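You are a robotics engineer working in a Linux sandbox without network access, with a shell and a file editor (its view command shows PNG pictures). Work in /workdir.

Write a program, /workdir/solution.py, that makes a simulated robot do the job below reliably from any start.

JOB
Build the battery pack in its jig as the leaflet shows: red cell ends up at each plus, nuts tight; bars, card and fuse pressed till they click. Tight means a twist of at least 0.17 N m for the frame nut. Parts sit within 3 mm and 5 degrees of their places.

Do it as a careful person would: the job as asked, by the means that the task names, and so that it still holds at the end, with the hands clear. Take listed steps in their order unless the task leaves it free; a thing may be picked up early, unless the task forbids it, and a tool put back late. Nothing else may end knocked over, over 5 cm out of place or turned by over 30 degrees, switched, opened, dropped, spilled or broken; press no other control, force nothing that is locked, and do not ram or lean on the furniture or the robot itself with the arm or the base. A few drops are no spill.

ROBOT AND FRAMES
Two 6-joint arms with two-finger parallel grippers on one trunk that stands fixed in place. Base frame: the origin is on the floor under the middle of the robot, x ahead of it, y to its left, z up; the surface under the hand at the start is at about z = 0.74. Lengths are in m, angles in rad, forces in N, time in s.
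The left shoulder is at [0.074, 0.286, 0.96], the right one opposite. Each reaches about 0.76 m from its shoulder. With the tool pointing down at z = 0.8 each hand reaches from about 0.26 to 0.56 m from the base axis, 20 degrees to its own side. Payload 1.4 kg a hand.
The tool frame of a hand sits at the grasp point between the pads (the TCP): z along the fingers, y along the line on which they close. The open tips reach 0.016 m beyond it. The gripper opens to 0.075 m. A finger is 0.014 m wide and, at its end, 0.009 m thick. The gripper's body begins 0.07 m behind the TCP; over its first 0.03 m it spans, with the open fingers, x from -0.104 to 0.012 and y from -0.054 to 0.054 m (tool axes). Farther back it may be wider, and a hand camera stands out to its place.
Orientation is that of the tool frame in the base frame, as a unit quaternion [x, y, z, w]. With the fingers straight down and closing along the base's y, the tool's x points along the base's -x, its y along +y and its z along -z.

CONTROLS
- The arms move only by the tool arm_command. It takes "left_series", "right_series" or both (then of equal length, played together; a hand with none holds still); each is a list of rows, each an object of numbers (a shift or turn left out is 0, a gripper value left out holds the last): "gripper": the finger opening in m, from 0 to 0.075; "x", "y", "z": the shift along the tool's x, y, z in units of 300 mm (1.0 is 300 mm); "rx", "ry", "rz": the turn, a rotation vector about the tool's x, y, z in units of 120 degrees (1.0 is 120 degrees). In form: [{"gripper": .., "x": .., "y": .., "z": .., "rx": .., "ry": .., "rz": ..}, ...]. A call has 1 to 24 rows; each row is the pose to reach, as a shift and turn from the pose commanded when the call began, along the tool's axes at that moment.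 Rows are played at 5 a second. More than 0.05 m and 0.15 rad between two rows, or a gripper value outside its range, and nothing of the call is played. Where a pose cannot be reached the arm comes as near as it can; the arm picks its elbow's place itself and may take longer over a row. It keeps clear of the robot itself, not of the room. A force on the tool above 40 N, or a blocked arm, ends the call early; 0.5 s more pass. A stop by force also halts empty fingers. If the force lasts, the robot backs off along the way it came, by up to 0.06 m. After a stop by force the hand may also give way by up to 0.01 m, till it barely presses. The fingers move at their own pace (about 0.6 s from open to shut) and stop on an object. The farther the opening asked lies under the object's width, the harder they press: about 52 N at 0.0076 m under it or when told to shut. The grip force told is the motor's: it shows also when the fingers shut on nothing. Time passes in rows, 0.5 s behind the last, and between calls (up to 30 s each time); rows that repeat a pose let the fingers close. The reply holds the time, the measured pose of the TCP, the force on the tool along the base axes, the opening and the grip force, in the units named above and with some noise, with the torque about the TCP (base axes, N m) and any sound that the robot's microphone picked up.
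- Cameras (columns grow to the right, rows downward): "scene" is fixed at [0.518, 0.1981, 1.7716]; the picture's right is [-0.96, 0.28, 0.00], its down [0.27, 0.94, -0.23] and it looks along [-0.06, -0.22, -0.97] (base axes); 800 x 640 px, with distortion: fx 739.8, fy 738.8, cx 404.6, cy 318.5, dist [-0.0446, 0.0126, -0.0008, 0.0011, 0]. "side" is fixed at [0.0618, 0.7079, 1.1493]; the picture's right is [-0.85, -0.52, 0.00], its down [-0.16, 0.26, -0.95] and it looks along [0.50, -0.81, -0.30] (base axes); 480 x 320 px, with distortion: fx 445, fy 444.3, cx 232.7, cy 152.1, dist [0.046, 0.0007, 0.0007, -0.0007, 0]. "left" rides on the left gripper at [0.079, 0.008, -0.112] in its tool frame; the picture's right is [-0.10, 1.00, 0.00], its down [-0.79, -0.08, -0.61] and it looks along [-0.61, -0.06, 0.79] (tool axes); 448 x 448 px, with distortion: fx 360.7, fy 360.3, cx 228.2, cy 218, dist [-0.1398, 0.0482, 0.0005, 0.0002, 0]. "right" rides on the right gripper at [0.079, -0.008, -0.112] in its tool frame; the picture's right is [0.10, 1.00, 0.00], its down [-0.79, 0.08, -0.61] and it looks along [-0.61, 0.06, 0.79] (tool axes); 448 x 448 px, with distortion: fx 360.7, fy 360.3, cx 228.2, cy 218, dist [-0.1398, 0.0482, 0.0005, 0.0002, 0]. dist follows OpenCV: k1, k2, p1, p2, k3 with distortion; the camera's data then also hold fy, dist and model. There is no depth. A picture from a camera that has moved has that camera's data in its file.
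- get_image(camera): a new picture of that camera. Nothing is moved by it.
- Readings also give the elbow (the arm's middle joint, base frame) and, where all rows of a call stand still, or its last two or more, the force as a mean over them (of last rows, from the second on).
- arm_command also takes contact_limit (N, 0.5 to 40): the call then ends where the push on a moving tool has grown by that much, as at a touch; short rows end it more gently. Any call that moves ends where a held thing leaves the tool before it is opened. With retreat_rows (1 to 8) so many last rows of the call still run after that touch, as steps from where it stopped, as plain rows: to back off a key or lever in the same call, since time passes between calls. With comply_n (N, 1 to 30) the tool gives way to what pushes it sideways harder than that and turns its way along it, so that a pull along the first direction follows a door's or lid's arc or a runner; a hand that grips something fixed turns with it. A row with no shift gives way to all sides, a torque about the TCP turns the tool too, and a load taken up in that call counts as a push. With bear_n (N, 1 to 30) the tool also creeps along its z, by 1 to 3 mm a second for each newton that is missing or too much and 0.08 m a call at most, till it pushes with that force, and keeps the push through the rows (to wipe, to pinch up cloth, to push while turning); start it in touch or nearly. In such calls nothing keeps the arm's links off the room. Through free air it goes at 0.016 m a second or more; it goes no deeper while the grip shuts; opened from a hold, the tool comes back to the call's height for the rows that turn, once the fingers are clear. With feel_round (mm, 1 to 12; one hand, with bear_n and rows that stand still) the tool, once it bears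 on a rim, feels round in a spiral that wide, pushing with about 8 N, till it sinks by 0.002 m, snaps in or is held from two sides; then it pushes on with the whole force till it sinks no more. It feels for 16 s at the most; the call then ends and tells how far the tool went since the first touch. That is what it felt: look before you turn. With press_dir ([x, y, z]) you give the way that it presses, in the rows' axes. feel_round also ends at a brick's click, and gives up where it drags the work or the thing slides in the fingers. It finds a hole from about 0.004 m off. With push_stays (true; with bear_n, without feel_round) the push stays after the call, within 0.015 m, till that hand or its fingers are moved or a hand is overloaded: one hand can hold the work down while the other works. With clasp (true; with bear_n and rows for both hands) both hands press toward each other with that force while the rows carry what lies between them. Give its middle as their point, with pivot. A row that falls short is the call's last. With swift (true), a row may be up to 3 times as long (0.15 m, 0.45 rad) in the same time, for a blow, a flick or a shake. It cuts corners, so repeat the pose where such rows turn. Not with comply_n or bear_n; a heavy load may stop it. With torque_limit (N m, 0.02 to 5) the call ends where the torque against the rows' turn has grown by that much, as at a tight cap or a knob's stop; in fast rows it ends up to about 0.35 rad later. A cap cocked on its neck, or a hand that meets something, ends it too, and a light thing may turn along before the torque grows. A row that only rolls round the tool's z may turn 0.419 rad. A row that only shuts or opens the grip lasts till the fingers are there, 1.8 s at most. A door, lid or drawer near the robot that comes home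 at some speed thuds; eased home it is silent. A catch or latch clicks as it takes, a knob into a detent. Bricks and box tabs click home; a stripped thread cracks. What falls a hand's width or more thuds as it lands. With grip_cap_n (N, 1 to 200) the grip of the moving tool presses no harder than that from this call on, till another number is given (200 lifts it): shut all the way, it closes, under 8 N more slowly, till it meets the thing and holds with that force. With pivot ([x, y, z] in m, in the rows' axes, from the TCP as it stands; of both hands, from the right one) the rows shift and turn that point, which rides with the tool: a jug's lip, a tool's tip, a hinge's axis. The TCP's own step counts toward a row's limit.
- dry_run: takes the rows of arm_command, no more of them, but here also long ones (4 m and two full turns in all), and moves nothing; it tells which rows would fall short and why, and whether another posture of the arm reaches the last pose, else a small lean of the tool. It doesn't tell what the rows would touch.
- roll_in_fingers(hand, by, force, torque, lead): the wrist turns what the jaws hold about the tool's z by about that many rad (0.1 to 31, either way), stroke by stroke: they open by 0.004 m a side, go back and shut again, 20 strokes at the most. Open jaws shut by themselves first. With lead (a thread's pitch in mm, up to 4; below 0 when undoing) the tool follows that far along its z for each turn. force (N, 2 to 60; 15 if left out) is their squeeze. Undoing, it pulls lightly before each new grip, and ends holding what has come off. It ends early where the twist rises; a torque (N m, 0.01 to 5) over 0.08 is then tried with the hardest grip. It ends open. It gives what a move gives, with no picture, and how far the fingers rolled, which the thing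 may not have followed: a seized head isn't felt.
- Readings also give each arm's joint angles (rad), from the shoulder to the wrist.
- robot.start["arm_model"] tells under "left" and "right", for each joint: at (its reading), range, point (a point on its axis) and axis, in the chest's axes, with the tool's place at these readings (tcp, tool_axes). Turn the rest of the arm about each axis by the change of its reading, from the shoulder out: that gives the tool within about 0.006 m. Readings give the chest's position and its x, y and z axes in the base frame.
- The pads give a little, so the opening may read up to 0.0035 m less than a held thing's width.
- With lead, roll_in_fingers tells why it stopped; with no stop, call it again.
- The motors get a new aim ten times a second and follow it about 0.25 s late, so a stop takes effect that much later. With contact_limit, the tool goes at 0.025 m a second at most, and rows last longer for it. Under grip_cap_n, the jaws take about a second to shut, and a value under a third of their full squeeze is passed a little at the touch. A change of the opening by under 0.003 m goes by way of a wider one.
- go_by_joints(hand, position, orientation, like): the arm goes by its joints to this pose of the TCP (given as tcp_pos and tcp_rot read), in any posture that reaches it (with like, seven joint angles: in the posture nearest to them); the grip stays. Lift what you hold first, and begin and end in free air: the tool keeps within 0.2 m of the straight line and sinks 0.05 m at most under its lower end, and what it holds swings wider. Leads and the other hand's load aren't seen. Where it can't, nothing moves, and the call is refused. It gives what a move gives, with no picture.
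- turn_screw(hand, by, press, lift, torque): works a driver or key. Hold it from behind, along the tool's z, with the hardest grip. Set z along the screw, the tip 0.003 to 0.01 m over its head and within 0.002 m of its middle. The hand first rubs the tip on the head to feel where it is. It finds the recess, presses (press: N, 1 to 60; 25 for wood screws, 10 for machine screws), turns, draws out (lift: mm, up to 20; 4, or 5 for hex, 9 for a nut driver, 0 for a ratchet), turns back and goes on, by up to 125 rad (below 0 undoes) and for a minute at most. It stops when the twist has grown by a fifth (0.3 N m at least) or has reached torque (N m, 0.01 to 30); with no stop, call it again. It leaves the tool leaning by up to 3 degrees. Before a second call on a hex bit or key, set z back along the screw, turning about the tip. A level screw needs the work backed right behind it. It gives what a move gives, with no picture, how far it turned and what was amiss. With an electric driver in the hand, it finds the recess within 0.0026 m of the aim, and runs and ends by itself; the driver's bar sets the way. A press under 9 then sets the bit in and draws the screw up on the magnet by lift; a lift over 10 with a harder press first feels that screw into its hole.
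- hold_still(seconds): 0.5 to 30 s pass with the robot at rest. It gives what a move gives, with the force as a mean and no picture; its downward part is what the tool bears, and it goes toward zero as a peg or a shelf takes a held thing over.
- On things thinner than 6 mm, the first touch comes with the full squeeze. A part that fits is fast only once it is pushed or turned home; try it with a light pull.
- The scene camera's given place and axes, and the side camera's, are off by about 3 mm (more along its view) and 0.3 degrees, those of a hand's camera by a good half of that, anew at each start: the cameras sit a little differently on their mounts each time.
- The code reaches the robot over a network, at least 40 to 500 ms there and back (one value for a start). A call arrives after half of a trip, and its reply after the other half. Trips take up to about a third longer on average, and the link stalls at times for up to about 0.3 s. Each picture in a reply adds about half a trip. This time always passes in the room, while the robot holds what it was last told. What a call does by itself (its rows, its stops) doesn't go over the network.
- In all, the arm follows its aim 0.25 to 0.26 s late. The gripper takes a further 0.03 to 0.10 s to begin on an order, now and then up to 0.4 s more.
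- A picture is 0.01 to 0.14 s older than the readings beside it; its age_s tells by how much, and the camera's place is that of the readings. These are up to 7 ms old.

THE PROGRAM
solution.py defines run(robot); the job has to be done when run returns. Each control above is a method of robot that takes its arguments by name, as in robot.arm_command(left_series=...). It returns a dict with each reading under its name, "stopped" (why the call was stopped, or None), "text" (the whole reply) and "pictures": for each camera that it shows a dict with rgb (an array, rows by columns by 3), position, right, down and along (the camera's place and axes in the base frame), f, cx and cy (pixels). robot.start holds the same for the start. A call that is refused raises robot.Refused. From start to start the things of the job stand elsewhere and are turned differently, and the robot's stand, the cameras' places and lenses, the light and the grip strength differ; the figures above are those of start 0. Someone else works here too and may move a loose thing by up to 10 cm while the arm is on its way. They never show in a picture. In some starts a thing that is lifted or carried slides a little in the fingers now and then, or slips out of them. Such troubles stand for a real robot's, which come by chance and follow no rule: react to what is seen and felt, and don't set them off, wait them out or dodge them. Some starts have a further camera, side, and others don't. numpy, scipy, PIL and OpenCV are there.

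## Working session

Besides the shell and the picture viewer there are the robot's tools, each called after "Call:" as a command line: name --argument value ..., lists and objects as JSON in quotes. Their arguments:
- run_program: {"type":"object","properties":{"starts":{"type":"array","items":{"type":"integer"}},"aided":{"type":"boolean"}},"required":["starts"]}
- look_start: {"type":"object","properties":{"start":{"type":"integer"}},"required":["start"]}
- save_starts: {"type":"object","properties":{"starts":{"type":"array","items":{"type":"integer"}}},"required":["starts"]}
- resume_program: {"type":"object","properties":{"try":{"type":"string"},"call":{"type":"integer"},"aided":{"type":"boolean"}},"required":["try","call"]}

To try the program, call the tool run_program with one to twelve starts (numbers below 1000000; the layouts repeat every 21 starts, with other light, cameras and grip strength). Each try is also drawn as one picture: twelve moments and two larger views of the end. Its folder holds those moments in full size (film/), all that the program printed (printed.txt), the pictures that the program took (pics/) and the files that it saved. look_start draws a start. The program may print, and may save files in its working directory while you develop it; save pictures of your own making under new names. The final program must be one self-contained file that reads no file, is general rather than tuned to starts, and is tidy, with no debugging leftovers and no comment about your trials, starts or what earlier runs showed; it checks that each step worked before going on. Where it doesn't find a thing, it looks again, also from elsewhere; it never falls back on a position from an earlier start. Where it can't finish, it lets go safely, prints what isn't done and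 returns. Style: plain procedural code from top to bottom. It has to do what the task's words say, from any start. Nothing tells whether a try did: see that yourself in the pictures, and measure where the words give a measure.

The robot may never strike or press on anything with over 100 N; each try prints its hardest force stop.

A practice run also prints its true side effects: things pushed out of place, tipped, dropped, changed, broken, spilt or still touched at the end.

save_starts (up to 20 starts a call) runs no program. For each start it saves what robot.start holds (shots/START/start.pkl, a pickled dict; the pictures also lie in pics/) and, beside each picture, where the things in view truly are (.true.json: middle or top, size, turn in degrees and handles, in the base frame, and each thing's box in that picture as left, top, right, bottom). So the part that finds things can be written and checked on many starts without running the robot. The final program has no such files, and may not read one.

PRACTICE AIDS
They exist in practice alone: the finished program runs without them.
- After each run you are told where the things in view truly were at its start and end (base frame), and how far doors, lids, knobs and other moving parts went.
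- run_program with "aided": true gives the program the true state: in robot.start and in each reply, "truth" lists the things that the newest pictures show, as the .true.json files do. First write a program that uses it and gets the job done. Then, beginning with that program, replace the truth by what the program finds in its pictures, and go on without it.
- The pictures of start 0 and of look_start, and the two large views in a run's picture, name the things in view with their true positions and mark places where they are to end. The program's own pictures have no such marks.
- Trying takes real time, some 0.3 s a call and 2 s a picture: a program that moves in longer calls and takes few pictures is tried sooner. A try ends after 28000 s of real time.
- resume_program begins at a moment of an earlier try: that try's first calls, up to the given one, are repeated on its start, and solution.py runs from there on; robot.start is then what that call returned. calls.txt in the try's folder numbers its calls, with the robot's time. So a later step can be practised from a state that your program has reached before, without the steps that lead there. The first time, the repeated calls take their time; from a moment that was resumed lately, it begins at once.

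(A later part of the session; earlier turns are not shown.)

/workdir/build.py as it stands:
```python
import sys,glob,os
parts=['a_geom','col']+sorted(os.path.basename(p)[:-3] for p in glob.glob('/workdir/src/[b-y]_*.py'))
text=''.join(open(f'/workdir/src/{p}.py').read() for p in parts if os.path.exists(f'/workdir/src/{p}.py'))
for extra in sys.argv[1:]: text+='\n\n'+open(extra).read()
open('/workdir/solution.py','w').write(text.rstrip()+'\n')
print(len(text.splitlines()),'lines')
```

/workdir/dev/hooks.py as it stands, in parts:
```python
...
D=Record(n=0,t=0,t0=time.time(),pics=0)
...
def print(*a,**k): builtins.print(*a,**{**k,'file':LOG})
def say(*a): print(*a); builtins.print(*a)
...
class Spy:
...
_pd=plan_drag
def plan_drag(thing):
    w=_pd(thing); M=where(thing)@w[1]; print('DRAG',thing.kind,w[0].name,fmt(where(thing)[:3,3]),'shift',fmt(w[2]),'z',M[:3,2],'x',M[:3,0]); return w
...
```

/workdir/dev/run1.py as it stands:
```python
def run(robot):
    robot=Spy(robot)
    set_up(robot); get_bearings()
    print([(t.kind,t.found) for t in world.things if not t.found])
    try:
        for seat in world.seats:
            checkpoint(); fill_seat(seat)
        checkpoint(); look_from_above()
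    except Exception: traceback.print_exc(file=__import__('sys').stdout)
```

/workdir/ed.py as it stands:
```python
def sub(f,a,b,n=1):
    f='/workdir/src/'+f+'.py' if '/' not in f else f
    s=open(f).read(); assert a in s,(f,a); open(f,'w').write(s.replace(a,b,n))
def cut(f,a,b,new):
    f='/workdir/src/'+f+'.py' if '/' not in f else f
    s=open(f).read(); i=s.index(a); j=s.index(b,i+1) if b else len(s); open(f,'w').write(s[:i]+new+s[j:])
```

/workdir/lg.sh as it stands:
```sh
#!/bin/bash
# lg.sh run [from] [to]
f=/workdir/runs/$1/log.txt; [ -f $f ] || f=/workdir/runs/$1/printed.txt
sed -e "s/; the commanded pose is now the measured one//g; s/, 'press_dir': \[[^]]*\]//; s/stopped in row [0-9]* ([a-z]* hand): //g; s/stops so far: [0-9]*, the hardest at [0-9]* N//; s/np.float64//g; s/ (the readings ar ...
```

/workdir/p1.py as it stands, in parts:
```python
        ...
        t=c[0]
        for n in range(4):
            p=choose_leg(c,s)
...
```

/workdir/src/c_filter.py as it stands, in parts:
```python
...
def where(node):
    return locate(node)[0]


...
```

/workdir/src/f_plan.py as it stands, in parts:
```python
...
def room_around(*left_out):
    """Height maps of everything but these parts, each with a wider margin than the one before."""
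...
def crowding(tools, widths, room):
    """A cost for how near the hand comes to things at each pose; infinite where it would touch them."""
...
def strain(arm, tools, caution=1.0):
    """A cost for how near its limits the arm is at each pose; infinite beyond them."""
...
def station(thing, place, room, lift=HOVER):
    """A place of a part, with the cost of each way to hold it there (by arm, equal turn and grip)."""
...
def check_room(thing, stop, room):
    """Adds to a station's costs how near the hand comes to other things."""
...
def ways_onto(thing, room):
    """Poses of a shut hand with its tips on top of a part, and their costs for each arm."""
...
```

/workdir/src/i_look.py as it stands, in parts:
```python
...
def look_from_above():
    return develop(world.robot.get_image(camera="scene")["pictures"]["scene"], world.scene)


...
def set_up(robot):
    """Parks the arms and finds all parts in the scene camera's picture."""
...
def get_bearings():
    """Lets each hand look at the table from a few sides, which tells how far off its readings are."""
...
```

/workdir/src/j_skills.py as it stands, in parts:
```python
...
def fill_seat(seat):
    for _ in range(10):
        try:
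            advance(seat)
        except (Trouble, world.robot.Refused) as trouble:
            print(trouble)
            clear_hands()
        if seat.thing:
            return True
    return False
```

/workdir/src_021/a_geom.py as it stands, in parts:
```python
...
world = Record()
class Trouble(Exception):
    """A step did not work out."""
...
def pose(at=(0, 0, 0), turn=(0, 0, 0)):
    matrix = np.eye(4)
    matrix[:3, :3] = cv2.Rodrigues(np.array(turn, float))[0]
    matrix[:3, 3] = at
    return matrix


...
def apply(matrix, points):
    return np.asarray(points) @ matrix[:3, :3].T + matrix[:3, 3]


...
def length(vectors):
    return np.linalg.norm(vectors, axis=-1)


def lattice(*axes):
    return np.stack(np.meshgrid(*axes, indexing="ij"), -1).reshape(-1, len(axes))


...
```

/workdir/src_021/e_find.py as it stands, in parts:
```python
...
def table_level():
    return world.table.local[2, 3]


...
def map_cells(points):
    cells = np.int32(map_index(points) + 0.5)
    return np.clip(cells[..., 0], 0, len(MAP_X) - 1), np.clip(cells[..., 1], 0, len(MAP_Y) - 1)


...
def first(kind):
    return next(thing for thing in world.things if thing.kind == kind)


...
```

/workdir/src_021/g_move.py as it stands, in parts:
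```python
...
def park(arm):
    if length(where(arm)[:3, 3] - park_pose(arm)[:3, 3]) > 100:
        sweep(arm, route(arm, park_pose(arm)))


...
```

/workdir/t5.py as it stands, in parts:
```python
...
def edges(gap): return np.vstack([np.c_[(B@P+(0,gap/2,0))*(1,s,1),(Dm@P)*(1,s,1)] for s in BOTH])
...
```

```bash
cd /workdir; cat > u.py <<'E'
from ed import *
cut('f_plan','def plan_drag(',None,'''def shifts_to_grip(thing, room):
    """The straight shifts on the table that bring a part nearer to a place where it can be gripped, the best first."""
    place, points = where(thing), thing.shape.edges[::4, :3]
    sole = apply(place, points - 3 * np.sign(points - thing.shape.middle))
    across = np.arange(-340, 341, 20)
    shifts = lattice(np.arange(-160, 81, 20), across, [0])
    ends = map_cells(sole + shifts[:, None])
    free = ((room[2][ends] < 3) & (cv2.erode(world.top, np.ones((21, 21), np.uint8))[ends] > 0)).all(1)
    costs = np.full(len(shifts), 1e3, np.float32)
    for k in np.flatnonzero(free):
        grip = check_room(thing, station(thing, pose(shifts[k]) @ place, room), room).costs.min()
        costs[k] = min(grip + max(sole[:, 0].mean() + shifts[k, 0] - 480, 0) / 15, 1e3)
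    for _ in range(40):
        onward = cv2.erode(costs.reshape(-1, len(across)), cv2.getStructuringElement(cv2.MORPH_CROSS, (3, 3)))
        costs[free] = np.minimum(costs, onward.ravel() + 2)[free]
    for k in np.argsort(costs + length(shifts) / 60):
        if costs[k] < 1e3 and 15 < length(shifts[k]) < 130:
            if room[0][map_cells(sole + np.linspace(0.15, 1, 20)[:, None, None] * shifts[k])].max() < 3:
                yield shifts[k]


def plan_drag(thing):
    """The arm, its pose on a part that lies flat, and the shift by which it slides the part."""
    room = room_around(thing)
    tools, costs = ways_onto(thing, room)
    usable = np.isfinite(costs).any(0) & (tools[:, 2, 3] < table_level() + 50)
    tools, costs = tools[usable], costs[:, usable]
    for shift in shifts_to_grip(thing, room) if usable.any() else []:
        near = [crowding(pose(share * shift) @ tools, np.zeros(len(tools)), room) for share in np.linspace(0.1, 1, 7)]
        total = costs + np.max(near, 0) + [strain(arm, pose(shift) @ tools) for arm in world.arms]
        arm, way = np.unravel_index(total.argmin(), total.shape)
        if np.isfinite(total[arm, way]):
            return world.arms[arm], np.linalg.inv(where(thing)) @ tools[way], shift * (1 + 8 / length(shift))
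    raise Trouble(f"the {thing.kind} cannot be reached")
''')
sub('j_skills','for _ in range(10):','for _ in range(14):')
sub('/workdir/p1.py','for n in range(4):','for n in range(6):')
E
python u.py; (OMP_NUM_THREADS=1 python p1.py 0 17  > v/o1.txt 2>&1 &  OMP_NUM_THREADS=1 python p1.py 7 6 15 > v/o2.txt 2>&1; wait); sort -n v/o1.txt v/o2.txt; python build.py dev/hooks.py dev/run1.py
```

```text
0 [420. -64.] 21s DRAG frame [639. 116.] left [-128.  -21.] p30 y-20 | card R 5 p48/50 | fuse RR 16 p0/0
6 [ 365. -108.] 12s DRAG frame [607. -29.] left [-107.   64.] p40 y-30 | nut LR 8 p10/10 | blue bar RR 11 p25/25 | card R 6 p44/45 | fuse RR 24 p-5/-5
7 [358. -38.] 24s frame L 6 p45/45 | nut RR 10 p35/35 | blue bar R 6 p40/40 | yellow bar R 5 p45/45 | card R 6 p43/45 | DRAG fuse [ 408. -136.] right [   0. -108.] p0 y-0 | fuse RR 20 p20/20
15 [421.  24.] 9s DRAG frame [612. 181.] left [-128.    0.] p30 y-40 | nut LR 9 p30/30 | blue bar R 6 p40/40 | card R 5 p43/45 | fuse RR 16 p0/0
17 [364.  35.] 25s frame L 6 p40/40 | DRAG yellow bar [ 578. -240.] right [ 21. 128.] p30 y10 | DRAG yellow bar [ 600. -112.] right [  0. 128.] p40 y30 | DRAG yellow bar [600.  16.] left [-85. 106.] p40 y-40 | card R 5 p43/45 | fuse RR 19 p0/0
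1986 lines
```

```bash
cd /workdir; df -h . | tail -1; ls -la runs/020_start42/p0102.pkl; rm -f runs/01[1-8]_*/p0*.pkl runs/01[1-8]_*/p1*.pkl runs/*/ck*.pkl; du -sh runs; cat > dev/run1.py <<'E'
def run(robot):
    robot=Spy(robot)
    try:
        set_up(robot); get_bearings()
        print([(t.kind,t.found) for t in world.things if not t.found])
        out=[]
        for seat in world.seats:
            t=D.t; ok=fill_seat(seat); out.append(f"{seat.kind[:5]}{'' if ok else ' FAILED'} {D.t-t:.0f}"); print('SEAT',out[-1],f'real {time.time()-D.t0:.0f}')
            if not ok and seat.kind in ('holder','frame'): break
        [park(a) for a in world.arms]; look_from_above()
        say(', '.join(out),f'real {time.time()-D.t0:.0f}')
    except Exception: traceback.print_exc(file=__import__('sys').stdout)
E
python build.py dev/hooks.py dev/run1.py
```

```text
/dev/vda        252G  6.0G   76G   8% /
-rw-r--r-- 1 agent agent 2570445 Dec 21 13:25 runs/020_start42/p0102.pkl
1.7G	runs
1989 lines
```

Call:
run_program --starts '[63,66,67,70,71,80]'

```text
start 63: the program ran to its end; ended at 7162 s after 2276 calls; force stops 13, the hardest at 50 N; side effects: pack cell4 on the floor; pack blue on the floor; picture: runs/022_start63/film.png
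truly, at the start (base frame, m): 
truly, at the end (base frame, m): lower cell frame middle [0.479, -0.08, 0.774], turned -90.0 degrees; lithium cell middle [0.469, -0.002, 0.762], turned 138.0 degrees; lithium cell middle [0.469, -0.092, 0.763], turned -82.0 degrees; lithium cell middle [0.469, -0.069, 0.763], turned -138.0 degrees; lithium cell middle [0.469, -0.158, 0.763], turned -136.0 degrees; lithium cell middle [0.202, -0.274, 0.009], turned 104.0 degrees; lithium cell middle [0.469, -0.024, 0.762], turned 138.0 degrees; lithium cell middle [0.469, -0.047, 0.762], turned -138.0 degrees; lithium cell middle [0.469, -0.137, 0.763], turned -93.0 degrees; upper cell frame middle [0.499, -0.081, 0.757], turned -90.0 degrees; frame nut middle [0.513, 0.028, 0.754], turned -82.0 degrees; frame nut middle [0.513, -0.188, 0.754], turned -59.0 degrees; red link bar middle [0.413, 0.003, 0.772], turned -85.0 degrees; yellow link bar middle [0.387, -0.077, 0.76], turned 89.0 degrees; blue link bar middle [0.593, 0.118, 0.008], turned 21.0 degrees; protection card middle [0.416, -0.121, 0.755], turned -99.0 degrees
holde 42, plus  162, plus  144, plus  60, plus  FAILED 6, minus 259, minus 134, minus 87, minus 59, frame 130, nut FAILED 3337, nut FAILED 590, blue  FAILED 263, yello FAILED 336, red b FAILED 342, card FAILED 765, fuse FAILED 128 real 13663

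start 66: the program ran to its end; ended at 1000 s after 553 calls; force stops 0; side effects: none; picture: runs/022_start66/film.png
truly, at the start (base frame, m): 
truly, at the end (base frame, m): lower cell frame middle [0.371, -0.08, 0.796], turned -90.0 degrees; lithium cell middle [0.384, -0.024, 0.788], turned -14.0 degrees; lithium cell middle [0.384, -0.091, 0.788], turned -2.0 degrees; lithium cell middle [0.384, -0.068, 0.788], turned -12.0 degrees; lithium cell middle [0.384, -0.158, 0.788], turned -12.0 degrees; lithium cell middle [0.383, -0.001, 0.788], turned -62.0 degrees; lithium cell middle [0.384, -0.113, 0.788], turned -68.0 degrees; lithium cell middle [0.383, -0.046, 0.788], turned -10.0 degrees; lithium cell middle [0.384, -0.136, 0.788], turned 3.0 degrees; upper cell frame middle [0.5, 0.049, 0.755], turned -106.0 degrees; frame nut middle [0.365, 0.143, 0.748], turned -138.0 degrees; frame nut middle [0.305, 0.11, 0.748], turned 163.0 degrees; red link bar middle [0.366, 0.218, 0.748], turned -112.0 degrees; yellow link bar middle [0.342, -0.324, 0.748], turned 167.0 degrees; blue link bar middle [0.399, -0.445, 0.748], turned 10.0 degrees; protection card middle [0.5, -0.363, 0.763], turned -90.0 degrees
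holde 145, plus  41, plus  37, plus  35, plus  56, minus 36, minus 215, minus 35, minus 242, frame FAILED 34 real 1881

start 67: the program ran to its end; ended at 4106 s after 1460 calls; force stops 2, the hardest at 40 N; side effects: pack blue on the floor; picture: runs/022_start67/film.png
truly, at the start (base frame, m): 
truly, at the end (base frame, m): lower cell frame middle [0.461, -0.043, 0.786], turned -112.0 degrees; lithium cell middle [0.477, 0.01, 0.766], turned 11.0 degrees; lithium cell middle [0.443, -0.073, 0.774], turned 74.0 degrees; lithium cell middle [0.46, -0.031, 0.77], turned -80.0 degrees; lithium cell middle [0.426, -0.114, 0.778], turned -98.0 degrees; lithium cell middle [0.485, 0.03, 0.764], turned -35.0 degrees; lithium cell middle [0.451, -0.052, 0.772], turned -103.0 degrees; lithium cell middle [0.468, -0.011, 0.768], turned -80.0 degrees; lithium cell middle [0.434, -0.093, 0.776], turned -36.0 degrees; upper cell frame middle [0.484, -0.053, 0.777], turned -113.0 degrees; frame nut middle [0.376, 0.073, 0.76], turned -112.0 degrees; frame nut middle [0.538, 0.041, 0.771], turned -106.0 degrees; red link bar middle [0.38, 0.038, 0.76], turned 88.0 degrees; yellow link bar middle [0.399, -0.027, 0.76], turned 86.0 degrees; blue link bar middle [0.338, -0.205, 0.008], turned -176.0 degrees; protection card middle [0.366, -0.059, 0.755], turned -92.0 degrees
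holde 45, plus  52, plus  36, plus  34, plus  82, minus 50, minus 40, minus 75, minus 118, frame 44, nut FAILED 1472, nut FAILED 0, blue  FAILED 269, yello FAILED 245, red b FAILED 233, card FAILED 286, fuse FAILED 803 real 7988

start 70: the program ran to its end; ended at 3405 s after 1521 calls; force stops 0; side effects: none; picture: runs/022_start70/film.png
truly, at the start (base frame, m): 
truly, at the end (base frame, m): lower cell frame middle [0.392, 0.15, 0.798], turned 107.0 degrees; lithium cell middle [0.377, 0.156, 0.79], turned -63.0 degrees; lithium cell middle [0.37, 0.178, 0.787], turned 96.0 degrees; lithium cell middle [0.39, 0.114, 0.794], turned -175.0 degrees; lithium cell middle [0.358, 0.22, 0.782], turned 164.0 degrees; lithium cell middle [0.402, 0.071, 0.799], turned 118.0 degrees; lithium cell middle [0.396, 0.092, 0.797], turned -175.0 degrees; lithium cell middle [0.383, 0.135, 0.792], turned -175.0 degrees; lithium cell middle [0.364, 0.199, 0.785], turned -174.0 degrees; upper cell frame middle [0.38, 0.149, 0.822], turned 107.0 degrees; frame nut middle [0.411, 0.048, 0.852], turned -69.0 degrees; frame nut middle [0.4, 0.107, 0.841], turned 152.0 degrees; red link bar middle [0.378, 0.032, 0.766], turned -78.0 degrees; yellow link bar middle [0.381, -0.029, 0.76], turned -89.0 degrees; blue link bar middle [0.382, -0.098, 0.76], turned -90.0 degrees; protection card middle [0.338, -0.065, 0.755], turned -105.0 degrees
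holde 177, plus  40, plus  32, plus  27, plus  33, minus 90, minus 28, minus 32, minus 37, frame 41, nut FAILED 883, nut FAILED 0, blue  FAILED 213, yello FAILED 168, red b FAILED 998, card FAILED 81, fuse FAILED 307 real 7237

start 71: the program ran to its end; ended at 3412 s after 1327 calls; force stops 0; side effects: none; picture: runs/022_start71/film.png
truly, at the start (base frame, m): 
truly, at the end (base frame, m): lower cell frame middle [0.284, -0.161, 0.803], turned -83.0 degrees; lithium cell middle [0.29, -0.103, 0.795], turned -7.0 degrees; lithium cell middle [0.301, -0.193, 0.795], turned -23.0 degrees; lithium cell middle [0.295, -0.148, 0.795], turned -50.0 degrees; lithium cell middle [0.306, -0.237, 0.795], turned -5.0 degrees; lithium cell middle [0.287, -0.081, 0.795], turned -27.0 degrees; lithium cell middle [0.298, -0.17, 0.795], turned -68.0 degrees; lithium cell middle [0.293, -0.126, 0.795], turned 17.0 degrees; lithium cell middle [0.303, -0.215, 0.795], turned 8.0 degrees; upper cell frame middle [0.297, -0.159, 0.826], turned -83.0 degrees; frame nut middle [0.284, -0.052, 0.841], turned -174.0 degrees; frame nut middle [0.331, -0.026, 0.76], turned -70.0 degrees; red link bar middle [0.336, -0.072, 0.76], turned -90.0 degrees; yellow link bar middle [0.342, -0.139, 0.76], turned 86.0 degrees; blue link bar middle [0.405, -0.211, 0.748], turned 112.0 degrees; protection card middle [0.45, -0.413, 0.763], turned -90.0 degrees
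holde 140, plus  41, plus  40, plus  36, plus  34, minus 33, minus 162, minus 34, minus 36, frame 49, nut FAILED 1235, nut FAILED 0, blue  FAILED 325, yello FAILED 202, red b FAILED 205, card FAILED 0, fuse FAILED 763 real 6851

start 80: the program ran to its end; ended at 3686 s after 1420 calls; force stops 0; side effects: none; picture: runs/022_start80/film.png
truly, at the start (base frame, m): 
truly, at the end (base frame, m): lower cell frame middle [0.477, 0.036, 0.78], turned -98.0 degrees; lithium cell middle [0.482, 0.092, 0.765], turned 138.0 degrees; lithium cell middle [0.471, 0.003, 0.763], turned 80.0 degrees; lithium cell middle [0.476, 0.048, 0.764], turned -76.0 degrees; lithium cell middle [0.463, -0.042, 0.767], turned -68.0 degrees; lithium cell middle [0.485, 0.114, 0.765], turned 58.0 degrees; lithium cell middle [0.474, 0.025, 0.763], turned 126.0 degrees; lithium cell middle [0.479, 0.07, 0.765], turned -42.0 degrees; lithium cell middle [0.466, -0.019, 0.768], turned -34.0 degrees; upper cell frame middle [0.511, 0.032, 0.777], turned -95.0 degrees; frame nut middle [0.488, 0.131, 0.772], turned 159.0 degrees; frame nut middle [0.534, 0.137, 0.779], turned -65.0 degrees; red link bar middle [0.383, 0.085, 0.76], turned -89.0 degrees; yellow link bar middle [0.583, -0.256, 0.748], turned -90.0 degrees; blue link bar middle [0.386, -0.056, 0.76], turned -92.0 degrees; protection card middle [0.338, -0.014, 0.755], turned -99.0 degrees
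holde 133, plus  41, plus  40, plus  35, plus  32, minus 33, minus 30, minus 33, minus 35, frame 43, nut FAILED 1051, nut FAILED 0, blue  FAILED 280, yello FAILED 0, red b FAILED 434, card FAILED 245, fuse FAILED 1145 real 6789
```

```bash
cd /workdir; W=230 ./lg.sh 022_start71 | grep -v dry | awk '/SEAT frame/{f=1} f' | head -90
```

```text
SEAT frame 49 real 1333
PICK nut left at[326.0 118.0 737.8] cost 0.6 legs 1 pitch 0/0 pad[0.0 0 11.0]
  417 t686 l n19 d[-5.3 212.3 -58.4] got[-4.9 211.1 -58.0] F[-0.3 -0.1 1.0] gap36.4  
  418 look l hand [-0.2 -0.1 0.2 0 -0.1 0.1] nut 0.92/0.92[0.4 0.3 0 0 0 0]
  419 t688 l n4 d[-0.6 2.0 -20.7] got[-1.9 2.8 -20.6] F[-0.3 -0.2 0.4] gap36.4  
  420 look l hand [0.5 0.2 0.3 0 0 0.2] 
  421 t691 l n4 d[1.8 -1.1 -19.9] got[3.5 -0.8 -19.0] F[-0.7 0 0.5] gap36.4  
  422 t692 l n2 d[-1.7 -0.4 -1.0] got[-0.5 -1.1 -1.3] F[-0.9 1.3 0.2] gap36.4  
  423 t693 l n2 d[-1.2 0.7 0.3] got[-2.3 1.2 -0.5] F[2.1 0.7 -0.6] gap36.4  
  424 t694 l n2 d[1.1 -0.5 0.8] got[0.7 0.1 -0.1] F[2.0 -1.4 -1.7] gap36.4  
  425 t695 l n3 d[0.0 0 0] got[-0.1 0.1 0.2] F[1.9 -1.1 -0.2] gap21.0  
  426 t697 l n4 d[0.2 0.4 40.0] got[0.9 0.1 40.5] F[-0.2 0.7 -0.7] gap21.0  
  427 t700 l n8 d[8.0 -127.3 82.2] got[8.5 -127.0 82.7] F[-3.6 2.3 -0.8] gap21.0  
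    AIM [0.0 0]
  428 look l hand [-1.6 -0.4 -1.3 0.5 -0.1 -0.4] frame 0.92/0.93[0.4 -0.5 -0.1 -0.1 0 0.1] nut 0.86/0.88[0.2 0 -0.1 0 0 0]
  429 t702 l n3 d[-2.3 -1.2 -16.9] got[-1.7 -1.3 -15.4] F[-0.2 0.8 0.7] gap21.0  
  430 look l hand [-0.1 0.6 0 0.1 -0.1 0] nut 0.80/0.88[0.0 0 0 0 0 0]
  431 t704 l n2 d[0.3 -0.5 -3.8] got[0.7 -1.4 -4.4] F[0.1 0.3 -0.7] gap21.0  
  432 t705 l n2 d[-0.4 1.0 0.7] got[-0.5 0.7 -1.1] F[3.6 -2.7 -0.2] gap21.0  
  433 t706 l n2 d[0.2 0.3 1.8] got[-0.1 0.3 1.4] F[0.2 -0.2 -1.6] gap21.0  
  434 t709 l n13 d[-0.1 -0.2 -16.4] got[1.0 -0.1 -9.9] F[-1.0 1.0 -0.3] gap21.0 {'contact_limit': 5} the force on the tool changed by as much as was asked; the commanded pose now lies on the row's line, as far along as the tool go
      lower nut [-0.4 0 15.5] -> [0.6 -0.1 5.5][0.0 -0.1 0.1]
  435 t711 l n5 d[0 -0.1 -5.5] got[-0.2 -0.2 0] F[-0.7 0.6 0.5] gap21.0 {'contact_limit': 5} the force on the tool changed by as much as was asked; the commanded pose now lies on the row's line, as far along as the tool got the fo
      lower nut [0.6 -0.1 5.5] -> [0.3 -0.3 5.5][0.1 0 0.1]
  436 look l hand [0.1 0.8 -0.4 0.2 0 0.1] nut 0.79/0.89[0.0 0 0 0 0 0]
      in? True nut out 5.8 [0.2 0.2 5.8][-0.1 -0.1 -0.1]
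  437 t778 roll l n0 d got[4.0 2.9 -3.2] F[0.0 -1.3 -0.4] gap35.0 {'hand': 'left', 'by': 16, 'force': 15, 'torque': 0.28, 'lead': 1.1}  fingers rolled: 10.647 strokes: 9
  438 look l hand [-1.2 0.4 -0.1 0.1 0 0.1] nut 0.81/0.79[0.8 -1.2 -1.8 -0.1 -2.0 0]
      in? True nut out 4.1 [1.4 -0.4 4.1][0.8 -1.8 -0.1]
  439 t780 l n2 d[-1.1 -0.9 2.3] got[-1.8 0.1 2.0] F[1.8 -2.0 -0.4] gap35.0  
  440 t781 l n2 d[0.7 -1.0 0.4] got[1.2 -0.7 1.0] F[-0.3 1.1 -0.7] gap35.0  
  441 t844 roll l n0 d got[1.0 1.5 -4.6] F[-0.7 0.6 -1.0] gap54.2 {'hand': 'left', 'by': 16, 'force': 15, 'torque': 0.28, 'lead': 1.1}  fingers rolled: 8.447 strokes: 6
  442 look l hand [-1.0 0.5 -0.2 0.2 0.1 0.3] holder 0.60/0.84[0.4 -0.2 -0.1 0 0 0] nut 0.79/0.80[0.3 0.5 -1.1 -0.2 -0.5 0]
      in? True nut out 3.0 [1.5 0.2 3.0][1.0 -2.3 -0.1]
  443 t846 l n2 d[-1.3 -0.6 3.0] got[-1.4 -0.3 3.0] F[-0.8 2.1 -1.9] gap54.2  
  444 t913 roll l n0 d got[-0.8 0.7 -3.2] F[1.2 -1.6 -0.1] gap36.6 {'hand': 'left', 'by': 16, 'force': 15, 'torque': 0.28, 'lead': 1.1}  fingers rolled: 7.627 strokes: 7
  445 look l hand [-0.8 0.7 0.7 0.2 0 0.4] nut 0.81/0.77[0.1 0.1 -1.0 -0.3 -0.5 0]
      in? True nut out 2.0 [1.6 0.3 2.0][1.0 -2.9 -0.1]
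  446 t915 l n2 d[0.6 0 3.5] got[-0.5 1.2 2.3] F[0.4 -2.3 -0.3] gap36.6  
  447 t916 l n2 d[1.0 -1.1 1.2] got[1.8 -1.6 2.4] F[-0.8 2.3 -0.1] gap36.6  
  448 t917 l n2 d[-0.8 0.5 -1.2] got[-1.7 0.7 -1.2] F[-0.1 0.1 1.0] gap36.6  
  449 t987 roll l n0 d got[0.8 0.3 -0.5] F[-0.3 0.2 0] gap56.7 {'hand': 'left', 'by': 16, 'force': 15, 'torque': 0.28, 'lead': 1.1}  fingers rolled: 5.882 strokes: 6
  450 look l hand [0.1 0.4 -0.3 0.1 0 0] nut 0.79/0.81[0.0 0 -1.1 0.2 -0.2 0]
      in? True nut out 0.9 [1.6 0.4 0.9][1.3 -3.0 -0.1]
  451 t989 l n2 d[-0.6 -0.5 -1.1] got[0.3 0.5 -0.3] F[-2.7 2.8 0.2] gap56.7  
  452 t990 l n2 d[-1.0 -1.0 -0.8] got[-0.2 -0.5 -0.5] F[-1.9 3.3 0.3] gap56.7  
  453 t1058 roll l n0 d got[1.6 1.5 -2.4] F[1.9 -2.3 0] gap34.3 {'hand': 'left', 'by': 16, 'force': 15, 'torque': 0.28, 'lead': 1.1}  fingers rolled: 7.33 strokes: 8
  454 look l hand [-1.9 0.5 0.6 0.2 0.2 0.4] nut 0.87/0.78[-0.1 0.1 -0.9 0 -0.2 0]
      in? True nut out 0 [1.6 0.4 0][1.4 -3.1 -0.1]
  455 t1060 l n2 d[-0.9 -0.1 2.0] got[-1.1 0 2.0] F[0.5 -0.3 -1.3] gap34.3  
  456 t1140 roll l n0 d got[15.2 2.1 -2.9] F[0.4 -0.6 -0.7] gap74.8 {'hand': 'left', 'by': 16, 'force': 15, 'torque': 0.28, 'lead': 1.1}  fingers rolled: 5.219 strokes: 5
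  457 look l hand [-1.1 0.7 -0.1 0.1 -0.2 0.2] nut 0.86/0.80[0 -0.5 0.1 0 -0.1 0]
      in? True nut out 0.1 [1.8 0 0.1][1.5 -3.2 -0.1]
  458 t1142 l n3 d[-15.2 -1.5 2.8] got[-15.4 -0.8 2.1] F[1.5 -2.2 0.2] gap74.8  
  459 t1194 roll l n0 d got[10.3 2.2 -0.6] F[1.1 -2.8 1.6] gap17.6 {'hand': 'left', 'by': 16, 'force': 15, 'torque': 0.28, 'lead': 1.1} the arm has no room for the strokes fingers rolled: 2.251 strokes: 5 stopped: the arm has no r
  460 look l hand [0.3 -0.8 1.2 0.1 0.1 0.1] 
      in? True nut out 0.2 [1.6 -0.1 0.2][1.3 -3.2 -0.1]
  461 t1197 l n3 d[-11.2 -4.2 3.1] got[-4.7 -1.1 2.3] F[5.5 -1.6 -2.7] gap16.2  
  462 t1198 l n2 d[-6.5 -2.9 0.7] got[-1.2 -0.7 1.6] F[6.2 0.5 -4.0] gap16.2  
  463 t1199 l n2 d[-5.3 -2.2 -0.9] got[-1.1 -0.6 2.3] F[2.8 4.3 -4.8] gap15.9  
  464 t1200 l n2 d[-4.2 -1.5 -3.3] got[-1.1 -0.2 -0.9] F[5.3 7.3 -2.8] gap15.9  
  465 t1223 roll l n0 d got[-3.1 16.3 -1.4] F[-1.4 2.2 -0.6] gap0.1 {'hand': 'left', 'by': 16, 'force': 15, 'torque': 0.28, 'lead': 1.1} the grip shut on nothing fingers rolled: 017 strokes: 1 stopped: the grip shut on nothing
  466 look l hand [-0.6 3.1 0.9 -0.4 -0.3 0.1] 
      in? True nut out 0.2 [1.6 0 0.2][1.3 -3.2 -0.1]
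  467 t1225 l n3 d[-2.7 -17.6 -0.1] got[-1.5 -3.2 1.2] F[1.0 7.1 -1.1] gap0.1  
  468 t1226 l n3 d[-0.2 -14.5 -1.6] got[-0.4 -1.5 1.2] F[-0.4 10.5 -1.1] gap0.1  
  469 t1228 l n3 d[0.2 -13.0 -2.8] got[-0.4 -1.0 0] F[0.7 14.0 0.1] gap0.1  
  470 t1229 l n3 d[0.7 -12.0 -2.8] got[-0.9 -0.5 -1.8] F[1.7 16.8 0.9] gap0.1  
the nut does not come tight
CLEAR HANDS
  471 t1230 l n4 d[0.1 0.5 40.3] got[1.2 -9.9 34.1] F[1.6 8.5 -1.9] gap0.1  
PICK nut right at[335.0 -7.9 823.4] cost 0.6 legs 1 pitch 2/0 pad[0 0 11.0]
  473 t1236 l n21 d[-133.0 526.2 97.9] got[-132.0 501.8 18.8] F[1.3 3.0 0.3] gap0.1  
  474 t1241 r n17 d[132.3 513.2 -98.1] got[131.9 512.5 -95.7] F[0.1 -0.8 -0.4] gap36.7  
  475 look r hand [-1.0 -0.1 -0.2 0.1 0 0.2] holder!! 0.24/0.59 frame!! 0.25/0.35 nut 0.83/0.83[8.4 -9.7 3.6 0 0 0]
the nut is not where it was
CLEAR HANDS
PICK nut right at[346.9 -12.3 827.7] cost 0.6 legs 1 pitch 1/0 pad[0 0 11.0]
  477 t1244 r n2 d[11.6 -2.9 1.6] got[11.7 -2.5 1.1] F[-3.2 -2.3 -0.6] gap36.7  
  478 look r hand [1.2 0.5 -0.2 -0.1 0 -0.2] frame!! 0.25/0.20 nut 0.85/0.83[-0.5 0.2 1.1 0.1 -0.1 0]
  479 t1246 r n3 d[-0.3 -1.8 -18.5] got[-1.8 -1.4 -16.6] F[-0.6 -0.1 1.7] gap36.7  
  480 look r hand [-0.6 0.3 -0.2 -0.1 0.1 0.2] holder!! 0.19/0.54 frame!! 0.27/0.20 nut 0.84/0.84[-0.1 0.2 0.6 0.3 -0.1 0]
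  481 t1248 r n4 d[0.5 -0.1 -21.5] got[1.0 -1.5 -22.1] F[0.3 0.5 1.8] gap36.7  
  482 t1250 r n2 d[-0.4 1.1 0.8] got[-1.0 0.8 0.2] F[1.7 1.5 2.7] gap36.7  
  483 t1251 r n3 d[0.0 0 0] got[-0.4 -0.2 0] F[-0.6 -0.5 1.5] gap22.7  
  484 t1252 r n4 d[0.2 -0.2 40.0] got[5.3 1.2 34.0] F[0.4 0.5 -6.2] gap22.7  
  485 t1254 r n2 d[-15.7 3.9 -6.4] got[-11.1 2.7 -2.9] F[-2.3 -0.9 -5.6] gap22.7  
    AIM [0.0 0]
      SLID nut 6.0
  486 look r hand [-2.2 1.9 0.9 -0.2 -0.3 0.3] holder!! 0.28/0.77 frame!! 0.18/0.10 fuse!! 0.23/0.16 nut 0.89/0.85[-0.9 3.4 1.8 12.8 3.2 0]
```

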